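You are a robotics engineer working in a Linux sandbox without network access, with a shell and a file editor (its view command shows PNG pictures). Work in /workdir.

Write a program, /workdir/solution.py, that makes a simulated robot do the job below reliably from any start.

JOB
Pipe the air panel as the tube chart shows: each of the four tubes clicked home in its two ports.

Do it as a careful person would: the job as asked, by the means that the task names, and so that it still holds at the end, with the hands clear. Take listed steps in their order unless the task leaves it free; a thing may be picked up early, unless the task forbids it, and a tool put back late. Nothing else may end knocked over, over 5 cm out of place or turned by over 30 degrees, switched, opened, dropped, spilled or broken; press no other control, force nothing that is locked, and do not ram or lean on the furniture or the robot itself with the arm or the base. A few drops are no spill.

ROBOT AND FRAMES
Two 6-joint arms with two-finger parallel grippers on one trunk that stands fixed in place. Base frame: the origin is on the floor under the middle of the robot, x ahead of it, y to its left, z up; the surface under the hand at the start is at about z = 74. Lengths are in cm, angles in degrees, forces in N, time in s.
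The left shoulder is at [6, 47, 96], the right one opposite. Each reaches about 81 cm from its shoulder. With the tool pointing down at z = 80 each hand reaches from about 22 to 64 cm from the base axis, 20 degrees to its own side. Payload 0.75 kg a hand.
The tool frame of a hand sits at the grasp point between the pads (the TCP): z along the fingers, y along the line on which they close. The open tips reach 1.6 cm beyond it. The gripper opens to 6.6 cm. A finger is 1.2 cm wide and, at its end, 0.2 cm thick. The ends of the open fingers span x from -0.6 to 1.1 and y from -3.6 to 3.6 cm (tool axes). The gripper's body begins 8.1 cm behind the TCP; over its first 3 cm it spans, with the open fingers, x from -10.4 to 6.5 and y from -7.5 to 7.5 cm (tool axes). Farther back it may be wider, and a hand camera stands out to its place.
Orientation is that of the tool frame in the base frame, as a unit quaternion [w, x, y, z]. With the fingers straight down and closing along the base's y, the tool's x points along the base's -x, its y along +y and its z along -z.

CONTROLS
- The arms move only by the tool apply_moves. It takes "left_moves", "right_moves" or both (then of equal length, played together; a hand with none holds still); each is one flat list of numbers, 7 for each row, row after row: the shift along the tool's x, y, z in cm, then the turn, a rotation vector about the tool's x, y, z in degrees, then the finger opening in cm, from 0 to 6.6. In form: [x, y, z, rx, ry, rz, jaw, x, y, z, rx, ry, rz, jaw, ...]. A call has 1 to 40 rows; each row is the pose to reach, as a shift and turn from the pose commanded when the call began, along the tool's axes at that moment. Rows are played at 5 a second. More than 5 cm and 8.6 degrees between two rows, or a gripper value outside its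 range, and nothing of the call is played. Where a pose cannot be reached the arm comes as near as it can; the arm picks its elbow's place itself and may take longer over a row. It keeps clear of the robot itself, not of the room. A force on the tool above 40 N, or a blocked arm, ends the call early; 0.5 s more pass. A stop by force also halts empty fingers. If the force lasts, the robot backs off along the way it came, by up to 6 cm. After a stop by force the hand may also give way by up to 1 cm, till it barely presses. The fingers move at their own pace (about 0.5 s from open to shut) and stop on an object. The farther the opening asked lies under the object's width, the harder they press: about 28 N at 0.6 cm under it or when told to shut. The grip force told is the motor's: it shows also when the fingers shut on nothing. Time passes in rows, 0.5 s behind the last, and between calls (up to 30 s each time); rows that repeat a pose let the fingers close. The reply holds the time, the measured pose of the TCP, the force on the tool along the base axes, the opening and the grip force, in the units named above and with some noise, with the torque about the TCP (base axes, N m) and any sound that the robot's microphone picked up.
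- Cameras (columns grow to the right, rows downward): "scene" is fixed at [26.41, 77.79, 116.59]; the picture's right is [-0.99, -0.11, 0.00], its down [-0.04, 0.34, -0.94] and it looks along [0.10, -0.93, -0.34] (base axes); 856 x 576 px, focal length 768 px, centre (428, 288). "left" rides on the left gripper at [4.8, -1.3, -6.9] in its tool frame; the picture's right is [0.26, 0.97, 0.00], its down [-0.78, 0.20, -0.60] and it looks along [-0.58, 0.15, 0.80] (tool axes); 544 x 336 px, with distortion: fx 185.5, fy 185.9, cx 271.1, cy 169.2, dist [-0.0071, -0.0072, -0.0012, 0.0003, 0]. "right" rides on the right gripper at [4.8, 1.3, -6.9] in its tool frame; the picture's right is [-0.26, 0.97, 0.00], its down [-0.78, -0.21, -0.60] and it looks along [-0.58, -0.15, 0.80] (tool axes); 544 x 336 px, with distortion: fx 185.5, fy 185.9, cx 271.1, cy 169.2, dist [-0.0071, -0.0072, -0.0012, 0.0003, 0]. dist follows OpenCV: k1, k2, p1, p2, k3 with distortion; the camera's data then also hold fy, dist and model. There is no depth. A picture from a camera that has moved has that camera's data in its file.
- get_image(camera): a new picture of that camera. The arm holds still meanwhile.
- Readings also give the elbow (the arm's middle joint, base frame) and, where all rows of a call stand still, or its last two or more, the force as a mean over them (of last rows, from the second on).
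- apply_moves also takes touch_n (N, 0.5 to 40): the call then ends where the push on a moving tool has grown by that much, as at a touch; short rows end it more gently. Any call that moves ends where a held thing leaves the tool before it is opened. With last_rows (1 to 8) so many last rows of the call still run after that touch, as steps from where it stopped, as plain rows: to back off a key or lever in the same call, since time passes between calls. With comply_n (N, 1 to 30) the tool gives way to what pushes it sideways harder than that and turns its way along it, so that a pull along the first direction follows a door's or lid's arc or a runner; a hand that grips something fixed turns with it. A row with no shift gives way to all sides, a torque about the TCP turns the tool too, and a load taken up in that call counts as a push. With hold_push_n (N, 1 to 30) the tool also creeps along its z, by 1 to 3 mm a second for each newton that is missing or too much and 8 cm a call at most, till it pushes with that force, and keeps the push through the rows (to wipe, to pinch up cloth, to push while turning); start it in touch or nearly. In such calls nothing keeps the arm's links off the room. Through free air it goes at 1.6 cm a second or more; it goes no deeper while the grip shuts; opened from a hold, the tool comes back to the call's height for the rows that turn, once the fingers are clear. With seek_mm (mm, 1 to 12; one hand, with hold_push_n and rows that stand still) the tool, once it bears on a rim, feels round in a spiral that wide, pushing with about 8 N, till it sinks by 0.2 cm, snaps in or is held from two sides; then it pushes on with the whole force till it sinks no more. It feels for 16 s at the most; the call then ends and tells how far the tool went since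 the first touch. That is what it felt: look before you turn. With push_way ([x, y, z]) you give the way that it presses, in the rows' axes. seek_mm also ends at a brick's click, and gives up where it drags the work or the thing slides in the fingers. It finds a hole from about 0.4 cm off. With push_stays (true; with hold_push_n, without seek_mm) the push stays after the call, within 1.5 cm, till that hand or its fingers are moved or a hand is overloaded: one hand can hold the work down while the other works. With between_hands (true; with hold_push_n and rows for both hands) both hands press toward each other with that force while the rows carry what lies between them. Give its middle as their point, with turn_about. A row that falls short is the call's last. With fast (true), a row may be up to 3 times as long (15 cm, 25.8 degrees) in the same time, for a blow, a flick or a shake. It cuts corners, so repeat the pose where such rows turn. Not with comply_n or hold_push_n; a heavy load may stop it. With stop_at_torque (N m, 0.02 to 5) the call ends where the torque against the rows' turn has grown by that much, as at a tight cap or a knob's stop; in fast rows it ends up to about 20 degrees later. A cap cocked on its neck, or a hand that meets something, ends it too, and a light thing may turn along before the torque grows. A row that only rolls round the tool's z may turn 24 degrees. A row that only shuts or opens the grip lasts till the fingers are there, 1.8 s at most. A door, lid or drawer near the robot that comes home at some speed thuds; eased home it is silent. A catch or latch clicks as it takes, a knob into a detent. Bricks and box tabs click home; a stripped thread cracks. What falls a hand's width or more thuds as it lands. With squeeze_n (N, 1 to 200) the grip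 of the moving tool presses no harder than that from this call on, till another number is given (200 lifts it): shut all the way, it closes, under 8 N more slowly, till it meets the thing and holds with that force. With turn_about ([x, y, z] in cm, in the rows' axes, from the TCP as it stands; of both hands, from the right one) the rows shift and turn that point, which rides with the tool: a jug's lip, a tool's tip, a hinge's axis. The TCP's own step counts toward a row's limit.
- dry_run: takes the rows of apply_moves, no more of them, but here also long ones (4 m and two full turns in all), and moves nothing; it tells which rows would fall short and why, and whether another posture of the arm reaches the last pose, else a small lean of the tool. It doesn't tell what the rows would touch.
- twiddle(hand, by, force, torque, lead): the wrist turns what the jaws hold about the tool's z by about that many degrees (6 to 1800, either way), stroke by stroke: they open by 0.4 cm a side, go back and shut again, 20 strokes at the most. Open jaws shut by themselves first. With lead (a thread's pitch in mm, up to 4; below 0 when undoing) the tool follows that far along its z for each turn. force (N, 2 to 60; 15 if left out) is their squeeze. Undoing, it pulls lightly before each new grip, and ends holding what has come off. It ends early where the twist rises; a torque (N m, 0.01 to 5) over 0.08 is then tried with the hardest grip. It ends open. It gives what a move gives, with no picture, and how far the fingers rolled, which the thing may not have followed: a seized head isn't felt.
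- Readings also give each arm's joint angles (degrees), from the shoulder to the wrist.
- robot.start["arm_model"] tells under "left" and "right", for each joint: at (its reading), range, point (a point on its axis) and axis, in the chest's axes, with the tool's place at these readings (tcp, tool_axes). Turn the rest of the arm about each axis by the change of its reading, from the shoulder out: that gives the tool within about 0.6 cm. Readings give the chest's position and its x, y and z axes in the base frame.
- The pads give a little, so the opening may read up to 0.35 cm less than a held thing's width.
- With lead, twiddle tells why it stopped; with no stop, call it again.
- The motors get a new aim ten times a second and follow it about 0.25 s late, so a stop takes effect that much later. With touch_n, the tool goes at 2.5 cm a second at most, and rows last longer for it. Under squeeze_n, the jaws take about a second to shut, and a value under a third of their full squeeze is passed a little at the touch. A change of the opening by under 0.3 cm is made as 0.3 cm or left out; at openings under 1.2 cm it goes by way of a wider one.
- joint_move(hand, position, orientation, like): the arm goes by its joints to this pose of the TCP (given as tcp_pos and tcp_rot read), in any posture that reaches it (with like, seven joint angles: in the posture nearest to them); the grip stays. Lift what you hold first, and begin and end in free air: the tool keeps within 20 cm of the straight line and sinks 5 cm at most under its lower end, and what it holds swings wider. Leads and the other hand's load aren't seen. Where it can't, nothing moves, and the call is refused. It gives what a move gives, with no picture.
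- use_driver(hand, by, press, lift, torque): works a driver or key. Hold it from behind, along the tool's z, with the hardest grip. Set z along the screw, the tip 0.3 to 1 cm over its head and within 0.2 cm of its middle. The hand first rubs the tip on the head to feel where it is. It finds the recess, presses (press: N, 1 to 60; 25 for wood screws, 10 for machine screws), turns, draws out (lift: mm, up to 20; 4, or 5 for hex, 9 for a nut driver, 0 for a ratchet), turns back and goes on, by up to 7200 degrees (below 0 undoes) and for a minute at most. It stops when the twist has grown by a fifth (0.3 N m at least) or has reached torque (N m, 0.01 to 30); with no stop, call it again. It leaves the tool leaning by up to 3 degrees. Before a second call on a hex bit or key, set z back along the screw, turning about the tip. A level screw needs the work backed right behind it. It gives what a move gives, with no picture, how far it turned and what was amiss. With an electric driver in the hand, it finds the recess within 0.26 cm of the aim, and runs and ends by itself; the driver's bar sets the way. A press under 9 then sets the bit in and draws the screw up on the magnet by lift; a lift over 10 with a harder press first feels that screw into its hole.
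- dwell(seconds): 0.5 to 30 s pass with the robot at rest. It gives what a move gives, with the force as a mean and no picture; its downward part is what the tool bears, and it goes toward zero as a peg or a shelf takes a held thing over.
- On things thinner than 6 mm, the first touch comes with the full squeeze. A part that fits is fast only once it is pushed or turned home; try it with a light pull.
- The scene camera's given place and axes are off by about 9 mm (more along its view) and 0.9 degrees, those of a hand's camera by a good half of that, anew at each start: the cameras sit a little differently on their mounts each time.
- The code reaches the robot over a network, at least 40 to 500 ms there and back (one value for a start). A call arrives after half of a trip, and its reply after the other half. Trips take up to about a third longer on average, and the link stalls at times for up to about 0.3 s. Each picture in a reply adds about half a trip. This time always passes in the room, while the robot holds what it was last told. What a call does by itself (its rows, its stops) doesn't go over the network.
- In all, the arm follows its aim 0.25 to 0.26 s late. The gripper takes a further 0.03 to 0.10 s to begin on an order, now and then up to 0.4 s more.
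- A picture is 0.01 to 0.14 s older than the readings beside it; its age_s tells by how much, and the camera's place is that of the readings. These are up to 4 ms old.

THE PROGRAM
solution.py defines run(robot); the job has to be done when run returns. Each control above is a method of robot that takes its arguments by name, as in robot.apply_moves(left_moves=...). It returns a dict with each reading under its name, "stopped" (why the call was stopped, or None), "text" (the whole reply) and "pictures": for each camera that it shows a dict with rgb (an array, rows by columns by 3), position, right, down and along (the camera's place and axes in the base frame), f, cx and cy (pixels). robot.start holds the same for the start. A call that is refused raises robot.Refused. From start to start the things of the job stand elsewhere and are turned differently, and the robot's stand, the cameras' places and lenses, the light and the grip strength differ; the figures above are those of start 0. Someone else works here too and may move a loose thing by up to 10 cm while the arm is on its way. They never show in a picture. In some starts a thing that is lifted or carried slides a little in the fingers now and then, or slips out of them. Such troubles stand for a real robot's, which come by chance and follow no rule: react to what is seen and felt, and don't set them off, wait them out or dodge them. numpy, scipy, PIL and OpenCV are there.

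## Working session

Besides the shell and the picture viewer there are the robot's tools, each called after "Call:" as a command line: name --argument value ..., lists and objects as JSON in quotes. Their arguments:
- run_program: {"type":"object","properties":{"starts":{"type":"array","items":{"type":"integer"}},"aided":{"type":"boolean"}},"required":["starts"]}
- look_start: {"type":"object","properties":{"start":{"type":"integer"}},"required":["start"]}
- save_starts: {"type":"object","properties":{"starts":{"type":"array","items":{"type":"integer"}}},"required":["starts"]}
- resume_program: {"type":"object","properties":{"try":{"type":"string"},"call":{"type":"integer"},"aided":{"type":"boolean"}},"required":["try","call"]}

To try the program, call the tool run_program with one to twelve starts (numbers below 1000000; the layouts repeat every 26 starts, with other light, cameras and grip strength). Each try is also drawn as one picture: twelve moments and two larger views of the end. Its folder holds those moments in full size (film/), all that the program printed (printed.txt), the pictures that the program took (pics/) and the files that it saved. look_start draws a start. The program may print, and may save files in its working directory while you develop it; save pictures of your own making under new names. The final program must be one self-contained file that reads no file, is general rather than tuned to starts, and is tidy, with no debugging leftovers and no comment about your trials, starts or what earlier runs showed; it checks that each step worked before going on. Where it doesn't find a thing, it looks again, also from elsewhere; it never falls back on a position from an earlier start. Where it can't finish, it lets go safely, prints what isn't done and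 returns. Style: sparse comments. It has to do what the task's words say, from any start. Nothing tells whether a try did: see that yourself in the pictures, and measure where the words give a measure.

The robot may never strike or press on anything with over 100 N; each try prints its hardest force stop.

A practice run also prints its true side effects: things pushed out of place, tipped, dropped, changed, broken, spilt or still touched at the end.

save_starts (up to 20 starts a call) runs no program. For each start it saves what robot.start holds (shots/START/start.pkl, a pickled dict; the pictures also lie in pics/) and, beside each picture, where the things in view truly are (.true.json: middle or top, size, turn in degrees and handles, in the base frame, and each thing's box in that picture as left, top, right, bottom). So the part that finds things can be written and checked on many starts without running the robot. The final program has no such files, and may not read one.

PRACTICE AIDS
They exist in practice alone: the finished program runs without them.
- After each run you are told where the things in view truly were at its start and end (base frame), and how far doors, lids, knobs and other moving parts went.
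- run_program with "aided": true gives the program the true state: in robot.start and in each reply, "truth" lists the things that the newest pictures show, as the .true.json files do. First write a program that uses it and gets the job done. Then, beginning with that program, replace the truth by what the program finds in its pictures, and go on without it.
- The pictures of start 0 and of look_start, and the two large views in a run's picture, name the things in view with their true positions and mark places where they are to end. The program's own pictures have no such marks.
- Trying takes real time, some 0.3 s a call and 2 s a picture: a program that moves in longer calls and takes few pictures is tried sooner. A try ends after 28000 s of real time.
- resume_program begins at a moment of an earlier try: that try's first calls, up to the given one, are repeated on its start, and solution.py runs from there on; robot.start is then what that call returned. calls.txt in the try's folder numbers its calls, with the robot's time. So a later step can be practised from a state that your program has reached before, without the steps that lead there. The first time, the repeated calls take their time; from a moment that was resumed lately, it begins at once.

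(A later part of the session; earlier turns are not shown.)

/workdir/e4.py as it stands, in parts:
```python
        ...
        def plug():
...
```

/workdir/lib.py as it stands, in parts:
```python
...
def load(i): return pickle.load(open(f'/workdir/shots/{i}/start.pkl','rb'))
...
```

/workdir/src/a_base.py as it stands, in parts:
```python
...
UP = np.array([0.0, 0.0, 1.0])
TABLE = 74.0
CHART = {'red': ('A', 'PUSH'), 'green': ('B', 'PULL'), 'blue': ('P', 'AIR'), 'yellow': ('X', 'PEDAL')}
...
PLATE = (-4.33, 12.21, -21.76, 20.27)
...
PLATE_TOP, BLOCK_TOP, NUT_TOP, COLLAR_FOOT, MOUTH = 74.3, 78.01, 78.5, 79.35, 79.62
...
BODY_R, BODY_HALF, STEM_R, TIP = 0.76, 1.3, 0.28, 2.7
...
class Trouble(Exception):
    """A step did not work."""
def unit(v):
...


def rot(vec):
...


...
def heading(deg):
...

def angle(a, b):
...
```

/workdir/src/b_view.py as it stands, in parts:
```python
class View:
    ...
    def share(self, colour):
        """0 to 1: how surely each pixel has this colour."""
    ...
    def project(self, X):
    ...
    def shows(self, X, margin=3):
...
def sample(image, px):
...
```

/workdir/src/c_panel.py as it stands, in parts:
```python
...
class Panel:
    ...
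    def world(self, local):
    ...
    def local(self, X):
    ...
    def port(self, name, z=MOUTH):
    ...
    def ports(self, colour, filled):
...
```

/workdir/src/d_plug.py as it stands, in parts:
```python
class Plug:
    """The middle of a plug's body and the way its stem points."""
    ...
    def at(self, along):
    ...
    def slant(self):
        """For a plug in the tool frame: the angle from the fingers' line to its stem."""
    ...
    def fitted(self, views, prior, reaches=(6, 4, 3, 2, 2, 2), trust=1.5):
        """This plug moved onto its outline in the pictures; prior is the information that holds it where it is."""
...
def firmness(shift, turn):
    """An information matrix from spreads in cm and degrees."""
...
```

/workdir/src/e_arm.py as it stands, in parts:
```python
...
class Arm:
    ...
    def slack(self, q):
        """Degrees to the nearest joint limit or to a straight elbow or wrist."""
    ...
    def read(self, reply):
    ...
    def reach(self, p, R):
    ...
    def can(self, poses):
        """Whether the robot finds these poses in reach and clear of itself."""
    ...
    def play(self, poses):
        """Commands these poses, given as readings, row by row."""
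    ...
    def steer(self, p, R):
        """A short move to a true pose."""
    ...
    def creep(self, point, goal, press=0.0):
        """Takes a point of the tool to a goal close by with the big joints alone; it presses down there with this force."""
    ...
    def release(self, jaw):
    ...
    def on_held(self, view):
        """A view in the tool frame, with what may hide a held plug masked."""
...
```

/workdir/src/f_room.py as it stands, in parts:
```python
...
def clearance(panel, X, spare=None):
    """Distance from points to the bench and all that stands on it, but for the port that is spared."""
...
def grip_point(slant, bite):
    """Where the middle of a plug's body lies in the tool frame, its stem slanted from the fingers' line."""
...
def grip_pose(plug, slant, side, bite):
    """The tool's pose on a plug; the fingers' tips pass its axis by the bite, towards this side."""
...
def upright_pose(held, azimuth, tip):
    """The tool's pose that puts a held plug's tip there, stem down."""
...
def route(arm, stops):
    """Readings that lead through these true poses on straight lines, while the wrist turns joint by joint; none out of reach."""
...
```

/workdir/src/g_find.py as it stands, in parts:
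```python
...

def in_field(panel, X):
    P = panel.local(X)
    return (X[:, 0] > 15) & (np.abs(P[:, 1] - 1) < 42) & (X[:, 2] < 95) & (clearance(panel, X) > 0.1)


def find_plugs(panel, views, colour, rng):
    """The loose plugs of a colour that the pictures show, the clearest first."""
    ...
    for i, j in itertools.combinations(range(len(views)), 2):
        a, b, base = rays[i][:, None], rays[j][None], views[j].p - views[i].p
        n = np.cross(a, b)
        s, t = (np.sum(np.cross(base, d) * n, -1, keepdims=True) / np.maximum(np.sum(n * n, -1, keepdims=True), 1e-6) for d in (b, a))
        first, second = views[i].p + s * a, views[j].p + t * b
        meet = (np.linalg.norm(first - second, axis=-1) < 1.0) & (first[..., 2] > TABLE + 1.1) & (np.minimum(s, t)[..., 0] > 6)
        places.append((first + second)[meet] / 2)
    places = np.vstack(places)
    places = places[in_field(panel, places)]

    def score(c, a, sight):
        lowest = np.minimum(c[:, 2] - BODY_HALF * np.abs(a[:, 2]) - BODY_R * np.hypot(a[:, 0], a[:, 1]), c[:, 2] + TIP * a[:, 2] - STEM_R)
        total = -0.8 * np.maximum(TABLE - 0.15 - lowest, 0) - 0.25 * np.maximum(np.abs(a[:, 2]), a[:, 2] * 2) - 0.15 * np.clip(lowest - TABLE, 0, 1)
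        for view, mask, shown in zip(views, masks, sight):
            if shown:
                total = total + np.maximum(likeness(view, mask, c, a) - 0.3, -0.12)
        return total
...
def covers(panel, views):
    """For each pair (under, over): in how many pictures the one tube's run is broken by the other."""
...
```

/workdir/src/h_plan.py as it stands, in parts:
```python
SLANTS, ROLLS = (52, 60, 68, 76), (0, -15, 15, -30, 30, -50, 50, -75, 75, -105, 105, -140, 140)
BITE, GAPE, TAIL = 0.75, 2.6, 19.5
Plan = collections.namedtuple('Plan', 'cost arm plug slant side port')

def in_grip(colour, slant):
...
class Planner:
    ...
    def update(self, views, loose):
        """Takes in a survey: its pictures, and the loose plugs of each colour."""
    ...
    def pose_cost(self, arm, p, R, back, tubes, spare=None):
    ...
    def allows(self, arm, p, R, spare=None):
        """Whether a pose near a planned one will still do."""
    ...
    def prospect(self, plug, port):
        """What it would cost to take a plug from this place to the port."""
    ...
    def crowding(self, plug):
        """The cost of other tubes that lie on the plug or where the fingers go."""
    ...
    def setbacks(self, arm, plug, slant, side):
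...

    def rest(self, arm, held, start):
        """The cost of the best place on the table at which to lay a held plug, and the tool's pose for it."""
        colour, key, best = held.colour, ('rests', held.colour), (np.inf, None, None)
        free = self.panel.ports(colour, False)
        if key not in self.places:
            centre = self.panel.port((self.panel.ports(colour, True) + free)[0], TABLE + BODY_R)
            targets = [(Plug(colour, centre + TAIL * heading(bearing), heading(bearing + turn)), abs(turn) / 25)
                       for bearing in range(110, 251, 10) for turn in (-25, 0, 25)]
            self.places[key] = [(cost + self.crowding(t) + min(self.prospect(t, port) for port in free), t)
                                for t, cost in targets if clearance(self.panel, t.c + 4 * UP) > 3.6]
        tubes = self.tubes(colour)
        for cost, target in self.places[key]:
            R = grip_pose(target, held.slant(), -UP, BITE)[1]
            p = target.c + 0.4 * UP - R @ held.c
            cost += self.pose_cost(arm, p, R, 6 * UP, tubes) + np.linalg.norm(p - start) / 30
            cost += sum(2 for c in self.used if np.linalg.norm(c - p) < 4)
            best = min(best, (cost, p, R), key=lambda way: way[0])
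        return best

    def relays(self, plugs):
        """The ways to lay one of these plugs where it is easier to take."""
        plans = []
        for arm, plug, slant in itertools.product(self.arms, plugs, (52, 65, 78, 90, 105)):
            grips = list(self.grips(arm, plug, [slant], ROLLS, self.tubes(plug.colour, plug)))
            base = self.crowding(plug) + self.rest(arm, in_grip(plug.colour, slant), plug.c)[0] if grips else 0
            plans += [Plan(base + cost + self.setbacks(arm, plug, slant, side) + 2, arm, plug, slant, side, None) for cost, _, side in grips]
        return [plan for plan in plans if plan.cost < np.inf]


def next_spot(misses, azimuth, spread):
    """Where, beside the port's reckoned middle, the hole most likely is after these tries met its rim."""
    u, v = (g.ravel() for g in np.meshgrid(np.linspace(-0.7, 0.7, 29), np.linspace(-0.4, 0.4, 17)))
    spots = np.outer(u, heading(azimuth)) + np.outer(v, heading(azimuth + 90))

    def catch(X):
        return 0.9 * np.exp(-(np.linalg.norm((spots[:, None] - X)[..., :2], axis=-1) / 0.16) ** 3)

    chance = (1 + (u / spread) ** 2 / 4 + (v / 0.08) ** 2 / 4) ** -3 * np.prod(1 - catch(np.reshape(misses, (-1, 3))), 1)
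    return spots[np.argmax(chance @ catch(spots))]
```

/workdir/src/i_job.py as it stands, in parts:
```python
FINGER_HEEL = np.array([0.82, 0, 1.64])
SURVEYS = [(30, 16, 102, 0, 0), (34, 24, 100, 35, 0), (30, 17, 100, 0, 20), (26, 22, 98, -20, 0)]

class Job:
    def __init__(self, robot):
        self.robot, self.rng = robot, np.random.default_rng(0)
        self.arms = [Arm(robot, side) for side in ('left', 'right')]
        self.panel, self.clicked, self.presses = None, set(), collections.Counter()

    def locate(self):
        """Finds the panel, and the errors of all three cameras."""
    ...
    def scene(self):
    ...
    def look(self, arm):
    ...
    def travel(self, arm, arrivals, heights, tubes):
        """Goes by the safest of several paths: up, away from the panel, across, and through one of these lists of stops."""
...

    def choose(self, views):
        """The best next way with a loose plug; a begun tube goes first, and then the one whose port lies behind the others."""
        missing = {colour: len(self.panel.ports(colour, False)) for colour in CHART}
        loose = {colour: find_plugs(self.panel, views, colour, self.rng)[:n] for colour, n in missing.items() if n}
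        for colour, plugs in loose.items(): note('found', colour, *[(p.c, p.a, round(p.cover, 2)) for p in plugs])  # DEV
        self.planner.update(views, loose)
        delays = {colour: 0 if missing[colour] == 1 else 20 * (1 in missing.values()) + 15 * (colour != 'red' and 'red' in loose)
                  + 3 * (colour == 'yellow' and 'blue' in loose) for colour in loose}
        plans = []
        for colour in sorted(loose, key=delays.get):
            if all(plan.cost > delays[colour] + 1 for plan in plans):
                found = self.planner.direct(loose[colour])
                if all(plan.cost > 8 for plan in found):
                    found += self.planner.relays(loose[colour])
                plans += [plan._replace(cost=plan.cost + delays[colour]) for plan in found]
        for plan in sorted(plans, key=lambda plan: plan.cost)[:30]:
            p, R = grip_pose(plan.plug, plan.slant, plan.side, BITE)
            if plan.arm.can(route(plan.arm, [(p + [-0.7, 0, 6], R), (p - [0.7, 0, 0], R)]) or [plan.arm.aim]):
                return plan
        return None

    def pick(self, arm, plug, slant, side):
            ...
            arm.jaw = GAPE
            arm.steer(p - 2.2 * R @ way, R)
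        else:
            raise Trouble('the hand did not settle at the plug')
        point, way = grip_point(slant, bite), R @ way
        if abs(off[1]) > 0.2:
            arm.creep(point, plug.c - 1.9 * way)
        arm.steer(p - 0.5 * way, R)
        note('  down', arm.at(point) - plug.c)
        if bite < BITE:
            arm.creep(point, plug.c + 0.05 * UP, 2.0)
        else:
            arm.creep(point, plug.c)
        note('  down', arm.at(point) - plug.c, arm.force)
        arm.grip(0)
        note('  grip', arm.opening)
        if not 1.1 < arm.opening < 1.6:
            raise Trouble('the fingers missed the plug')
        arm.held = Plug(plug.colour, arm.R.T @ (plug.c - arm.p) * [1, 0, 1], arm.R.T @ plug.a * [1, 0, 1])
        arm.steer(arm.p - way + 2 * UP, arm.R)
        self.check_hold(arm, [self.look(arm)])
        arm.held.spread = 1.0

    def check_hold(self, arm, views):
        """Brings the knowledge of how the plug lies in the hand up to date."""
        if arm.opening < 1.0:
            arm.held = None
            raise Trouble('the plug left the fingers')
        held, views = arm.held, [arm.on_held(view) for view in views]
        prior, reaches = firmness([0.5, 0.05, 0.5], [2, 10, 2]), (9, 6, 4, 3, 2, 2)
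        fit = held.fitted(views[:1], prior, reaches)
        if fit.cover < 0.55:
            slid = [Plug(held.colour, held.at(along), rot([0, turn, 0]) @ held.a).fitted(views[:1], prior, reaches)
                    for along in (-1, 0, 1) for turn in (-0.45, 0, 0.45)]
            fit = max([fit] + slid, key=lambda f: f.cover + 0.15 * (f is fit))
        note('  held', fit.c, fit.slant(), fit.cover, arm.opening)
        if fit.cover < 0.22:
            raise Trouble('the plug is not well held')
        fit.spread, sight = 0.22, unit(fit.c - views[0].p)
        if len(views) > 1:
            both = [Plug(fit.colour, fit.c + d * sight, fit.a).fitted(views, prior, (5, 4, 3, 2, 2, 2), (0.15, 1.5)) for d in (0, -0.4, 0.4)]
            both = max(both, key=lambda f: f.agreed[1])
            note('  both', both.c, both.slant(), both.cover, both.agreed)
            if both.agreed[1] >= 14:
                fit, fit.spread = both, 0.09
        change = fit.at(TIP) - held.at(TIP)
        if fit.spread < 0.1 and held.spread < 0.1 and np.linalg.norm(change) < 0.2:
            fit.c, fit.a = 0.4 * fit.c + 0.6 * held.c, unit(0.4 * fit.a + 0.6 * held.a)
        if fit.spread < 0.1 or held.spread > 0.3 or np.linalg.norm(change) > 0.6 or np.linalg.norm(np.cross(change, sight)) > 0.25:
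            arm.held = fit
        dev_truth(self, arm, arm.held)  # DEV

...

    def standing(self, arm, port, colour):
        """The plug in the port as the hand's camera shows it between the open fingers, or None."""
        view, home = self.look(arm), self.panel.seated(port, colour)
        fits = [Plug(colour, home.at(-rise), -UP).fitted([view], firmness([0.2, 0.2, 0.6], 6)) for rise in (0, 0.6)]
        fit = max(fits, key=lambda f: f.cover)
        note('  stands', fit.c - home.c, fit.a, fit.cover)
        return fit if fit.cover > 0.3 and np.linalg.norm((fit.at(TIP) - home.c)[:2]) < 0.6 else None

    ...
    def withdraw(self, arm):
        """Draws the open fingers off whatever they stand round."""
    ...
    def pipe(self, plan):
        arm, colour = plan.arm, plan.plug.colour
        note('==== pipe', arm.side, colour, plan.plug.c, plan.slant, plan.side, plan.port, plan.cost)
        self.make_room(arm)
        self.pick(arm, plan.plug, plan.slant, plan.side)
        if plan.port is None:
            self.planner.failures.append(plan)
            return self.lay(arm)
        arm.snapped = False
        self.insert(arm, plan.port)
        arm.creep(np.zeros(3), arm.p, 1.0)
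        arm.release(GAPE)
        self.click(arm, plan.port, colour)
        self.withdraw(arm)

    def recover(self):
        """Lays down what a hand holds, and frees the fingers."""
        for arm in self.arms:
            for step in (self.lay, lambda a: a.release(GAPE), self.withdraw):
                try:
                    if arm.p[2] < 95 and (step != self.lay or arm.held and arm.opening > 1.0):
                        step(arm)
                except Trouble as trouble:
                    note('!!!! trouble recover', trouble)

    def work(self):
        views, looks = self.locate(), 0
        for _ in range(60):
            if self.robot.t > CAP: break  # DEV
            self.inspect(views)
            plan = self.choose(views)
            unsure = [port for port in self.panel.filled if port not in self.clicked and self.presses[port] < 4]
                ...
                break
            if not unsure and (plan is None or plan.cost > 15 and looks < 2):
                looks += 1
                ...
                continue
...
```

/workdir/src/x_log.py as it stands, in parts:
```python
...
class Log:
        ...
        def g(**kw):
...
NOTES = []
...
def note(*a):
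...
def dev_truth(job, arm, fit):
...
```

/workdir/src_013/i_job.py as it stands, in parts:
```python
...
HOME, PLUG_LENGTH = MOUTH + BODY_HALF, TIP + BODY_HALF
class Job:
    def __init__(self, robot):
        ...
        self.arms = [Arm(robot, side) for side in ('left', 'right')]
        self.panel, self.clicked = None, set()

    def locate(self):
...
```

View /workdir/v/s.png

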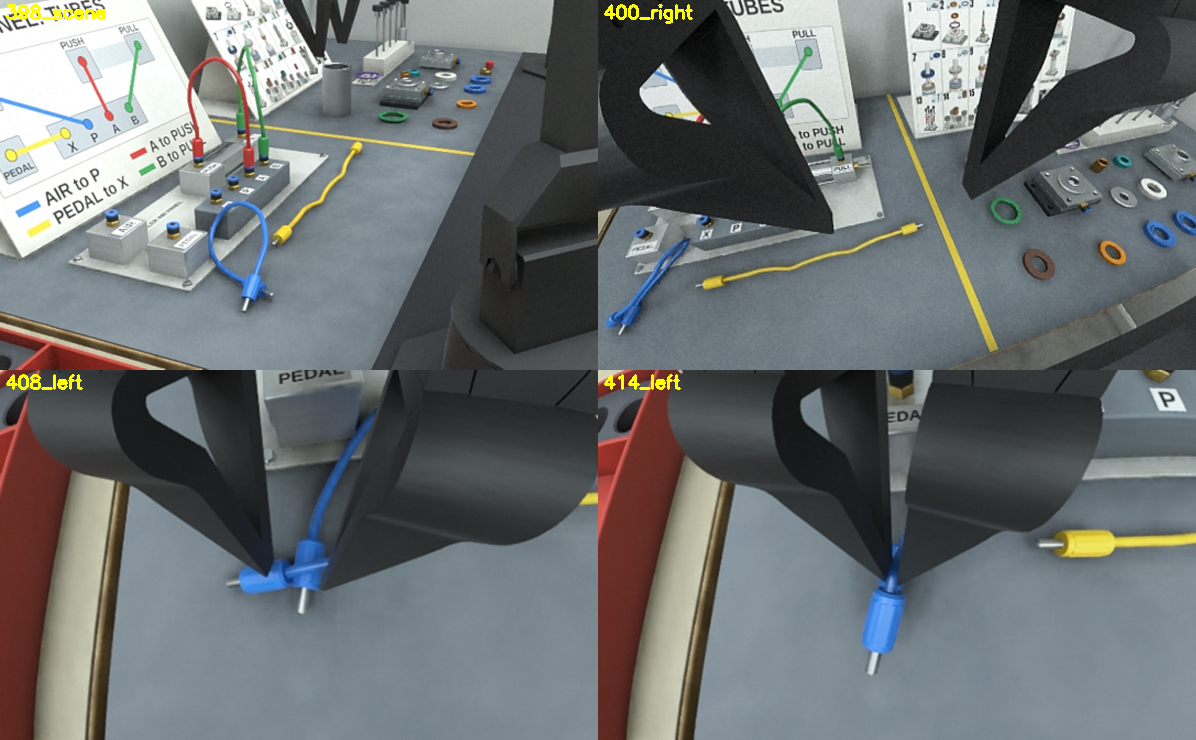

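```bash
cd /workdir && cp -r src src_015 && python3 - <<'EOF'
import re
def sub(path, old, new):
    s=open(path).read(); assert s.count(old)==1,(path,old[:50],s.count(old)); open(path,'w').write(s.replace(old,new))
def between(path, start, end, new):
    s=open(path).read(); i=s.index(start); j=s.index(end,i) if end else len(s); open(path,'w').write(s[:i]+new+s[j:])

# ---- finding
sub('src/g_find.py','''def in_field(panel, X):
    P = panel.local(X)
    return (X[:, 0] > 15) & (np.abs(P[:, 1] - 1) < 42) & (X[:, 2] < 95) & (clearance(panel, X) > 0.1)
''','''def in_field(panel, colour, X):
    """Whether a loose plug of this colour can be at these places; the red service box stands to the left of the mat."""
    P = panel.local(X)
    inside = (X[:, 0] > 15) & (P[:, 1] > -38) & (P[:, 1] < (31 if colour == 'red' else 42)) & (X[:, 2] < 95)
    for name in panel.ports(colour, True):
        inside &= np.linalg.norm(X - panel.port(name, HOME + 3), axis=1) < 29
    return inside & (clearance(panel, X) > 0.1)
''')
sub('src/g_find.py','in_field(panel, places)','in_field(panel, colour, places)')

# ---- planner
P='src/h_plan.py'
sub(P,"BITE, GAPE, TAIL = 0.75, 2.6, 19.5\n","BITE, GAPE = 0.75, 2.6\n# How far from its port a half-piped tube ends, the length between a tube's plugs, and the height at which a tube hangs free.\nTAIL, SPAN, HANG = 19.5, 31.5, 109.0\nGOES_BEFORE = {'red': (), 'green': ('red',), 'blue': ('red',), 'yellow': ('red', 'blue')}\n")
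between(P,"    def rest(self, arm, held, start):","    def relays(self, plugs):",'''    def lanes(self, colour):
        """(cost, plug) for the places at which a loose tube, straight behind that plug, is out of the others' way."""
        grid = self.panel.world(np.mgrid[-32:4:0.5, -36:30:0.5, 0:1].reshape(3, -1).T + (TABLE + 0.4) * UP)
        middles = self.panel.world(np.mgrid[-28:-6:1.5, -21:22:3, 0:1].reshape(3, -1).T + (TABLE + BODY_R) * UP)
        ways = np.array([heading(h) for h in range(50, 131, 10)])
        X = (middles[:, None, None] + ways[:, None] * np.linspace(-0.5, 0.5, 22)[:, None] * SPAN).reshape(-1, 22, 3)
        P = self.panel.local(X)
        cost = np.maximum(27 - X[..., 0], 0).max(1) ** 2 / 4 + np.maximum(P[..., 0] + 8, 0).max(1) ** 2 / 2
        cost += np.maximum(np.abs(P[..., 1] + 1) - 26, 0).max(1)
        for other in set(CHART) - {colour}:
            seen = np.max([sample(view.share(other), view.project(grid)) * view.shows(grid) for view in self.views], 0) > 0.5
            if seen.any():
                gap = cKDTree(grid[seen]).query(X)[0]
                cost += (8 if other in GOES_BEFORE[colour] else 2) * np.clip((3 - gap.min(1)) / 2.2, 0, 1)
                cost += 1.5 * np.clip((3.5 - gap[:, [0, -1]]) / 2, 0, 1).sum(1)
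        found, (first, second) = [], CHART[colour]
        for k in np.argsort(cost)[:30]:
            a, b = (Plug(colour, X[k, i], X[k, i] - X[k, 10]) for i in (0, -1))
            ease = min(min(self.prospect(plug, first), self.prospect(plug, second)) for plug in (a, b))
            found += [(cost[k] + ease / 2, a), (cost[k] + ease / 2, b)]
        return found

    def spots(self, colour):
        """(cost, plug) for the places at which the loose end of a half-piped tube can lie."""
        centre, free = self.panel.port(*self.panel.ports(colour, True), TABLE + BODY_R), self.panel.ports(colour, False)[0]
        targets = [(Plug(colour, centre + TAIL * heading(bearing), heading(bearing + turn)), abs(turn) / 25)
                   for bearing in range(110, 251, 10) for turn in (-25, 0, 25)]
        return [(cost + self.crowding(t) + self.prospect(t, free), t) for t, cost in targets if clearance(self.panel, t.c + 4 * UP) > 3.6]

    def rest(self, arm, held, start):
        """The cost of the best place on the table at which to lay a held plug, and the tool's stops on the way down to it."""
        colour, best = held.colour, (np.inf, None)
        hangs = not self.panel.ports(colour, True)
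        if colour not in self.places:
            self.places[colour] = sorted((self.lanes if hangs else self.spots)(colour), key=lambda place: place[0])
        tubes = self.tubes(colour)
        for cost, target in self.places[colour]:
            if cost < best[0]:
                R = grip_pose(target, held.slant(), -UP, BITE)[1]
                p = target.c + 0.4 * UP - R @ held.c
                descent = ((20, HANG - 3 - p[2]), (19, 25), (9, 15), (3, 7)) if hangs else ()
                stops = [(p - back * target.a + rise * UP, R) for back, rise in (*descent, (0, 2.5))]
                cost += self.pose_cost(arm, p, R, 6 * UP, tubes) + np.linalg.norm(p - start) / 60
                cost += sum(2 for c in self.used if np.linalg.norm(c - p) < 4)
                if cost < best[0] and all(arm.slack(arm.reach(*stop)) > 2 for stop in stops):
                    best = (cost, stops)
        return best

''')
between(P,"def next_spot(misses, azimuth, spread):",None,'''def next_spot(tries, azimuth, spread):
    """Where, beside the port's reckoned middle, the hole most likely is; tries are (place, whether the tip was caught there)."""
    u, v = (g.ravel() for g in np.meshgrid(np.linspace(-0.5, 0.5, 21), np.linspace(-0.25, 0.25, 11)))
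    spots = np.outer(u, heading(azimuth)) + np.outer(v, heading(azimuth + 90))

    def catch(X):
        return np.exp(-(np.linalg.norm((spots[:, None] - X)[..., :2], axis=-1) / 0.16) ** 3)

    chance = (1 + (u / spread) ** 2 / 4 + (v / 0.07) ** 2 / 4) ** -3
    for place, caught in tries:
        chance *= 0.2 + catch(place)[:, 0] if caught else 1 - 0.6 * catch(place)[:, 0]
    return spots[np.argmax(chance @ catch(spots))]
''')

# ---- job
J='src/i_job.py'
sub(J,"self.panel, self.clicked, self.presses = None, set(), collections.Counter()","self.panel, self.clicked = None, set()\n        self.presses, self.shifts = collections.Counter(), collections.Counter()")
between(J,"    def choose(self, views):","        for plan in sorted(plans, key=lambda plan: plan.cost)[:30]:",'''    def priorities(self, views, loose):
        """For each tube, how long piping it and shifting it should wait.

        A begun tube goes first, then one that lies across the panel, then those whose ports lie behind the others.
        A tube that another lies on waits till that one is off."""
        whole = [colour for colour in loose if not self.panel.ports(colour, True)]
        pipe = {colour: (colour in whole) * (20 * (whole != list(loose)) + 15 * any(c in loose for c in GOES_BEFORE[colour])) for colour in loose}
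        shift = {colour: wait + 3 * self.shifts[colour] for colour, wait in pipe.items()}
        for colour in whole:
            if self.shifts[colour] < 3 and (len(loose[colour]) < 2 or any(self.panel.local(p.c)[0] > PLATE[0] + 1 for p in loose[colour])):
                pipe[colour], shift[colour] = pipe[colour] + 25, 20 * (whole != list(loose)) - 10
        votes = covers(self.panel, views)
        pairs = [(a, b) for (a, b), n in votes.items() if {a, b} <= set(whole) and n >= votes[b, a] and self.shifts[b] < 3]
        for under, over in pairs * 2:
            shift[over] = min(shift[over], shift[under])
        for under in {under for under, _ in pairs}:
            pipe[under], shift[under] = pipe[under] + 25, shift[under] + 25
        note('prio', pipe, shift, dict(votes))
        return pipe, shift

    def choose(self, views):
        """The best next thing to do with a loose plug, and whether all loose plugs were seen."""
        missing = {colour: len(self.panel.ports(colour, False)) for colour in CHART}
        loose = {colour: find_plugs(self.panel, views, colour, self.rng)[:n] for colour, n in missing.items() if n}
        for colour, plugs in loose.items(): note('found', colour, *[(p.c, p.a, round(p.cover, 2)) for p in plugs])  # DEV
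        self.planner.update(views, loose)
        self.all_seen = all(len(plugs) == missing[colour] for colour, plugs in loose.items())
        pipe, shift = self.priorities(views, loose)
        options = [(pipe[c], self.planner.direct, c) for c in loose] + [(shift[c] + 3, self.planner.relays, c) for c in loose]
        plans = []
        for wait, ways, colour in sorted(options, key=lambda option: option[0]):
            if all(plan.cost > wait + (5 if ways == self.planner.relays else 1) for plan in plans):
                plans += [plan._replace(cost=plan.cost + wait) for plan in ways(loose[colour])]
''')
sub(J,'''        note('  down', arm.at(point) - plug.c)
        if bite''','''        note('  down', arm.at(point) - plug.c)
        if (plug.c - arm.at(point)) @ way > 1.1:
            raise Trouble('something is in the way of the fingers')
        if bite''')
sub(J,'''        arm.steer(arm.p - way + 2 * UP, arm.R)
        self.check_hold(arm, [self.look(arm)])
        arm.held.spread = 1.0
''','''        arm.steer(arm.p - way + 2 * UP, arm.R)
        self.check_hold(arm, [self.look(arm)], False)
''')
between(J,"    def check_hold(self, arm, views):","    def standing(self, arm, port, colour):",'''    def check_hold(self, arm, views, steady=True):
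        """Brings the knowledge of how the plug lies in the hand up to date; steady, it has hardly moved since the last look."""
        if arm.opening < 1.0:
            arm.held = None
            raise Trouble('the plug left the fingers')
        held, views = arm.held, [arm.on_held(view) for view in views]
        wide, reaches = firmness([0.5, 0.05, 0.5], [2, 10, 2]), (9, 6, 4, 3, 2, 2)
        free = held.fitted(views[:1], wide, reaches)
        if free.cover < 0.55:
            slid = [Plug(held.colour, held.at(along), rot([0, turn, 0]) @ held.a).fitted(views[:1], wide, reaches)
                    for along in (-1, 0, 1) for turn in (-0.45, 0, 0.45)]
            free = max([free] + slid, key=lambda f: f.cover + 0.15 * (f is free))
        if free.cover < 0.22:
            raise Trouble('the plug is not well held')
        # The hand's own camera tells little of how far off the plug is and how it slants.
        shift, turn = (0.1, 3.5) if steady else (0.25, 5)
        sight = unit(free.c - views[0].p)
        starts = (held, Plug(held.colour, free.c - (free.c - held.c) @ sight * sight, held.a), free)
        fits = [start.fitted(views, firmness([shift, 0.05, shift], [1.5, turn, 1.5]), (4, 3, 2, 2, 2), (0.15, 1.5)[:len(views)]) for start in starts]
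        arm.held = fit = max(fits, key=lambda f: f.agreed[0] + 1.5 * sum(f.agreed[1:])
                             - min(((f.c - held.c) @ sight / shift) ** 2 + ((f.slant() - held.slant()) / turn) ** 2, 25))
        fit.spread = 0.1 if sum(fit.agreed[1:]) >= 14 else 0.2
        note('  held', fit.c, fit.slant(), fit.agreed, 'free', free.c, free.slant(), free.cover, arm.opening)
        dev_truth(self, arm, arm.held)  # DEV

    def hoist(self, arm):
        """Lifts a loose tube by its held plug till it hangs free."""
        way = unit(arm.R @ arm.held.a * [1, 1, 0])
        for back in (1, 0.6, 0.3, 0, -0.4):
            poses = route(arm, [(np.r_[(arm.p - back * b * way)[:2], z], arm.R) for b, z in ((3, 88), (10, 99), (15, HANG))])
            if poses and arm.can(poses):
                note('  hoist', back)
                arm.play(poses)
                return self.check_hold(arm, [self.look(arm)], False)

    def lay(self, arm):
        """Lays the held plug on the table, and a loose tube straight behind it."""
        cost, stops = self.planner.rest(arm, arm.held, arm.p)
        if stops is None:
            raise Trouble('there is no place to lay the plug')
        p, R = stops[-1][0] - 2.3 * UP, stops[-1][1]
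        note('lay', cost, p, R @ arm.held.a)
        self.planner.used.append(p)
        self.travel(arm, [stops], (max(stops[0][0][2], 85), 90)[:1 + (len(stops) == 1)], self.planner.tubes(arm.held.colour))
        self.look(arm)
        arm.steer(p, R)
        arm.release(GAPE)
        self.withdraw(arm)

    def insert(self, arm, port):
        """Feels the held plug's stem into the port, as far as it goes without force."""
        cost, azimuth = self.planner.place(arm, arm.held, port)
        note('insert', port, azimuth, cost)
        if azimuth is None:
            raise Trouble('the port cannot be reached with this grip')
        mouth, tries, turns = self.panel.port(port), [], 0
        p, R = upright_pose(arm.held, azimuth, mouth + 2.5 * UP)
        gates = [[(p - back * heading(azimuth) + rise * UP, R), (p + 1.5 * UP, R), (p, R)] for back, rise in ((7, 2.5), (13, 3.5))]
        self.travel(arm, gates, (85, 91), self.planner.tubes(arm.held.colour))
        while len(tries) < 8 and turns < 9:
            self.check_hold(arm, [self.look(arm), self.scene()], turns + len(tries) > 0)
            held, tip = arm.held, arm.held.at(TIP)
            slide = held.c - grip_point(held.slant(), BITE)
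            along, bite = slide @ held.a, BITE + slide @ np.cross(np.eye(3)[1], held.a)
            tilt = angle(arm.R @ held.a, -UP)
            note('  tip', arm.at(tip) - mouth, 'tilt', tilt, 'along', along, 'bite', bite)
            if not (36 < held.slant() < 84 and -0.7 < along < 0.9 and bite > 0.3 - held.spread):
                raise Trouble('the plug has slid in the fingers')
            if not self.planner.allows(arm, *upright_pose(held, azimuth, mouth - UP), port):
                raise Trouble('the port cannot be reached with this grip')
            if arm.at(tip)[2] > MOUTH + 1.9 or tilt > 3 + 0.5 * turns:
                arm.steer(*upright_pose(held, azimuth, mouth + 1.1 * UP))
                turns += 1
                continue
            spot = next_spot(tries, azimuth, held.spread)
            note('  spot', spot @ heading(azimuth), spot @ heading(azimuth + 90))
            self.peck(arm, tip, mouth + spot, azimuth)
            off = arm.at(tip) - mouth
            tries.append((off, -1.05 < off[2] < -0.1))
            if -1.2 < off[2] < -0.55:
                self.check_hold(arm, [self.look(arm), self.scene()])
                tip = arm.held.at(TIP)
                off = arm.at(tip) - mouth
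                note('  in', off, angle(arm.R @ arm.held.a, -UP))
                if off[2] < -0.55 and np.linalg.norm(off[:2]) < (0.55 if off[2] > -1 else 0.3):
                    return
            arm.creep(tip, np.r_[arm.at(tip)[:2], MOUTH + 0.6])
        raise Trouble('the stem did not go in')

    def peck(self, arm, tip, spot, azimuth):
        """Lowers the stem's tip on a spot and nudges it about under a light push, for as long as it sinks."""
        for near in (0.06, 0.07, 0.09, 0.12):
            off = arm.at(tip) - spot
            if np.linalg.norm(off[:2]) < near and 0.05 < off[2] < 0.55:
                break
            arm.creep(tip, spot + (0.3 + 0.3 * min(np.linalg.norm(off[:2]), 1)) * UP)
            note('    at', arm.at(tip) - spot)
        arm.creep(tip, spot - 0.05 * UP, 2.5)
        centre, k = arm.at(tip), 0
        note('   peck', centre - spot, arm.force)
        for _ in range(12):
            depth = MOUTH - centre[2]
            if depth > 0.88 or k >= (2 if depth > 0.66 else 3 if depth < 0.03 else len(NUDGES)):
                break
            ahead, aside, force = NUDGES[k]
            arm.creep(tip, centre + ahead * heading(azimuth) + aside * heading(azimuth + 90) - 0.15 * (depth > 0.2) * UP, force)
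            note('    in', arm.at(tip) - spot, arm.force, k)
            centre, k = (arm.at(tip), 0) if arm.at(tip)[2] < centre[2] - 0.1 else (centre, k + 1)

''')
sub(J,"SURVEYS = [","# Ahead, aside (cm) and push (N).\nNUDGES = [(0, 0, 5), (-0.15, 0, 5), (0.15, 0, 5), (0, 0.1, 6), (0, -0.1, 6), (0, 0, 8)]\nSURVEYS = [")
sub(J,'''            self.planner.failures.append(plan)
            return self.lay(arm)
''','''            self.shifts[colour] += 1
            if not self.panel.ports(colour, True):
                self.hoist(arm)
            return self.lay(arm)
''')
sub(J,"if not unsure and (plan is None or plan.cost > 15 and looks < 2):","if not unsure and (plan is None or looks < 2 and (plan.cost > 15 or not self.all_seen)):")
sub(J,"if arm.p[2] < 95 and (step != self.lay or arm.held and arm.opening > 1.0):","if arm.held and arm.opening > 1.0 if step == self.lay else arm.p[2] < 95 or arm.jaw < GAPE:")
sub(P,"self.setbacks(arm, plug, slant, side) + 2, arm","self.setbacks(arm, plug, slant, side), arm")
EOF
cat > t9.py <<'EOF'
from lib import *
import sys
for i in map(int,sys.argv[1:]) if sys.argv[1:] else range(26):
    class F:
        start=load(i); Refused=KeyError
        def dry_run(**kw): return {'text':''}
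    NOTES.clear(); t0=time.time(); j=Job(F); v=j.locate(); t1=time.time(); w=j.choose(v)
    if w.port: x=j.planner.place(w.arm,in_grip(w.plug.colour,w.slant),w.port)
    else:
        c,s=j.planner.rest(w.arm,in_grip(w.plug.colour,w.slant),w.plug.c); x=('%.1f'%c,s[-1][0],s[-1][1]@in_grip('',w.slant).a)
    print(i,j.panel.origin[:2].round(),'%.1f'%w.cost,w.arm.side,w.plug.colour,w.plug.c.round(),w.slant,w.port,*x,j.all_seen,'%.1f'%(time.time()-t1))
EOF
python3 t9.py
```

```text
0 [47. -1.] 1.9 right red [38.  9. 75.] 52 A 0.8067420479412024 15 True 1.7
1 [47.  9.] 3.6 left red [41. 31. 75.] 52 A 0.8401098929664363 35 True 1.7
2 [47. -5.] -4.6 right green [40. -5. 76.] 65 None 1.3 [ 26.6  -29.87  78.46] [ 0. -1. -0.] False 3.3
3 [46. -0.] 2.3 right red [39.  4. 75.] 52 A 1.148938816476536 80 True 1.7
4 [47. -0.] 2.1 right red [38.  8. 75.] 52 A 1.1375466064349697 80 True 1.8
5 [47. 10.] 2.2 left red [39. 16. 75.] 52 A 0.7040512029414172 30 True 1.4
6 [52.  9.] 5.4 right red [ 46. -16.  75.] 68 A 3.5203605620024216 25 True 1.9
7 [47. -1.] 5.8 right blue [ 43. -26.  75.] 52 None 2.2 [34.01  8.24 78.3 ] [0. 1. 0.] True 3.1
8 [47. 10.] -3.4 left green [28.  9. 75.] 65 None 2.4 [30.57 -4.58 78.46] [ 0. -1. -0.] True 3.3
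9 [47. -5.] 3.4 right red [ 40. -16.  75.] 60 A 0.7877046811480192 25 True 1.6
10 [ 47. -10.] 2.1 right red [39.  4. 75.] 60 A 0.8392946462544264 25 True 1.5
11 [48. -1.] -2.9 left blue [39. 20. 75.] 52 None 3.4 [40.46 -6.5  78.3 ] [ 0. -1.  0.] True 3.0
12 [47. -5.] 2.3 left red [40. 19. 75.] 68 A 0.782090083100657 -30 True 1.9
13 [52. 10.] 3.5 right red [ 46. -15.  75.] 76 A 1.3521896630364811 35 True 1.3
14 [ 47. -10.] 1.8 right red [35. 12. 75.] 52 A 0.5662574757804464 -35 True 1.7
15 [47.  9.] 1.5 left red [37. 30. 75.] 52 A 0.5749073014417188 25 True 1.4
16 [52. 10.] 3.5 right red [ 42. -11.  75.] 76 A 1.272393494645058 35 True 1.6
17 [48.  5.] 5.4 left blue [33. -6. 75.] 52 None 1.7 [32.98 -1.13 78.3 ] [ 0. -1.  0.] True 3.1
18 [47. -0.] 2.2 right red [ 37. -25.  75.] 52 A 1.2997945058922364 -25 True 2.1
19 [47.  5.] 8.8 left blue [32. 26. 75.] 52 None 5.3 [40.09 -1.08 78.3 ] [ 0. -1.  0.] True 3.4
20 [52. 10.] 2.4 left red [42. -9. 75.] 52 A 1.023141249226819 -75 True 1.5
21 [47. -6.] 6.4 right green [31. -3. 75.] 52 None 2.9 [39.83  9.18 78.3 ] [0. 1. 0.] True 3.2
22 [47.  0.] 4.1 left red [39. 21. 75.] 60 A 2.8420113445582214 5 True 1.7
23 [47. -1.] 3.8 left red [38. 24. 75.] 52 A 2.9411309398544994 -20 True 1.7
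24 [47.  5.] 2.6 left red [ 38. -12.  75.] 52 A 1.1158896732829147 -80 True 1.8
25 [ 47. -11.] 2.9 right red [ 40. -17.  75.] 52 A 0.9539398104833804 70 True 2.0
```

```bash
cd /workdir && ls && wc -l src/* && cat mk.sh main.py && cat src/x_log.py
```

```text
ba1.py
ba2.pkl
ba2.py
ba3.py
cal.py
cam.py
collect.py
d1.py
dev.py
dry1.py
dry2.py
dry_rows.pkl
e1.py
e2.py
e3.py
e4.py
e5.py
e6.py
e7.py
fing.py
fr2.py
fr3.py
fr4.py
fric.py
h1.py
h2.py
h3.py
h4.py
h5.py
h6.py
h7.py
h8.py
h9.py
hand.py
hseq.py
hseq15.pkl
hset.pkl
hset.py
kin.py
lib.py
main.py
mk.sh
mont.py
pics
pk.py
pk2.py
ps.py
rp.py
runs
sheet.py
shots
solution.py
src
src_013
src_015
start0
stiff.py
stiff2.py
stiff3.py
t1.py
t10.py
t2.py
t3.py
t4.py
t5.py
t6.py
t7.py
t8.py
t9.py
top.py
v
zoom.py
   79 src/a_base.py
  131 src/b_view.py
  165 src/c_panel.py
   61 src/d_plug.py
  268 src/e_arm.py
  107 src/f_room.py
  143 src/g_find.py
  217 src/h_plan.py
  427 src/i_job.py
   35 src/x_log.py
 1633 total
#!/bin/bash
# mk.sh exp.py [run-dir]  -> solution.py (dev build; embeds the start of that run for resumes)
cat src/[a-x]_*.py > solution.py
if [ -n "$2" ]; then python3 - "$2" >> solution.py <<'PY'
import pickle,sys,zlib,base64
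s=pickle.load(open(f'runs/{sys.argv[1]}/log.pkl','rb'))[0][2]
s['pictures'].pop('scene')
print('import zlib, base64\nSTART = zlib.decompress(base64.b64decode(%r))'%base64.b64encode(zlib.compress(pickle.dumps(s))))
PY
fi
cat $1 >> solution.py
def run(robot):
    robot = Log(robot); job = None
    try:
        job = Job(robot)
        job.work()
    except Exception:
        note(traceback.format_exc()); print(traceback.format_exc()[-400:])
    finally:
        robot.save(); open('notes.txt', 'w').write('\n'.join(NOTES))
        print('troubles:', [n.split('trouble ')[1][:40] for n in NOTES if '!!!!' in n])
import pickle, time, traceback
ROBOT = []
class Log:
    def __init__(self, robot):
        self.r = robot; self.start = robot.start; self.Refused = robot.Refused; self.items = [('start', {}, robot.start)]; self.t = 0; self.pics = 0
        ROBOT[:] = [self]
    def __getattr__(self, name):
        f = getattr(self.r, name)
        def g(**kw):
            out = f(**kw)
            small = dict(out); small['pictures'] = {c: {k: v for k, v in p.items() if k != 'rgb'} for c, p in out['pictures'].items()}
            self.items.append((name, kw, small)); self.t = out.get('t', self.t); self.pics += name == 'get_image'
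            return out
        return g
    def save(self):
        pickle.dump(self.items, open('log.pkl', 'wb'))
NOTES = []
def fmt(x):
    if isinstance(x, float): return '%.2f' % x
    if isinstance(x, np.ndarray): return '[' + ' '.join('%.2f' % v for v in x.ravel()) + ']'
    if isinstance(x, tuple): return '(' + ' '.join(map(fmt, x)) + ')'
    return str(x)
def note(*a):
    r = ROBOT[0] if ROBOT else None
    NOTES.append(('%3d p%d %3.0fs ' % (len(r.items) - 1, r.pics, r.t) if r else '') + ' '.join(map(fmt, a)))
def extra(r):
    return [l[:170] for l in r['text'].split('\n') if not l.startswith(('t:', 'left_', 'right_', 'chest', 'left joints', 'right joints'))]
def dev_truth(job, arm, fit):
    T = [t for t in ROBOT[0].items[-1][2].get('truth') or [] if t['name'] == fit.colour + ' tube plug']
    if T:
        m = job.panel.local(arm.at(fit.at(0.7))); o = job.panel.origin
        m = m + [47.3 + 5 * round((o[0] - 47.3) / 5), 5 * round((o[1] + .2) / 5) - .2, 0]
        t = min(T, key=lambda t: np.linalg.norm(m - t['centre'])); h = unit(arm.R[:, 2] * [1, 1, 0]); e = m - t['centre']
        note('      est-truth rad/tan/z', np.array([e @ h, e @ np.cross(UP, h), e[2]]), 'tilt', angle(arm.R @ fit.a, -UP), t['tilt'])
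CAP = 1200
```

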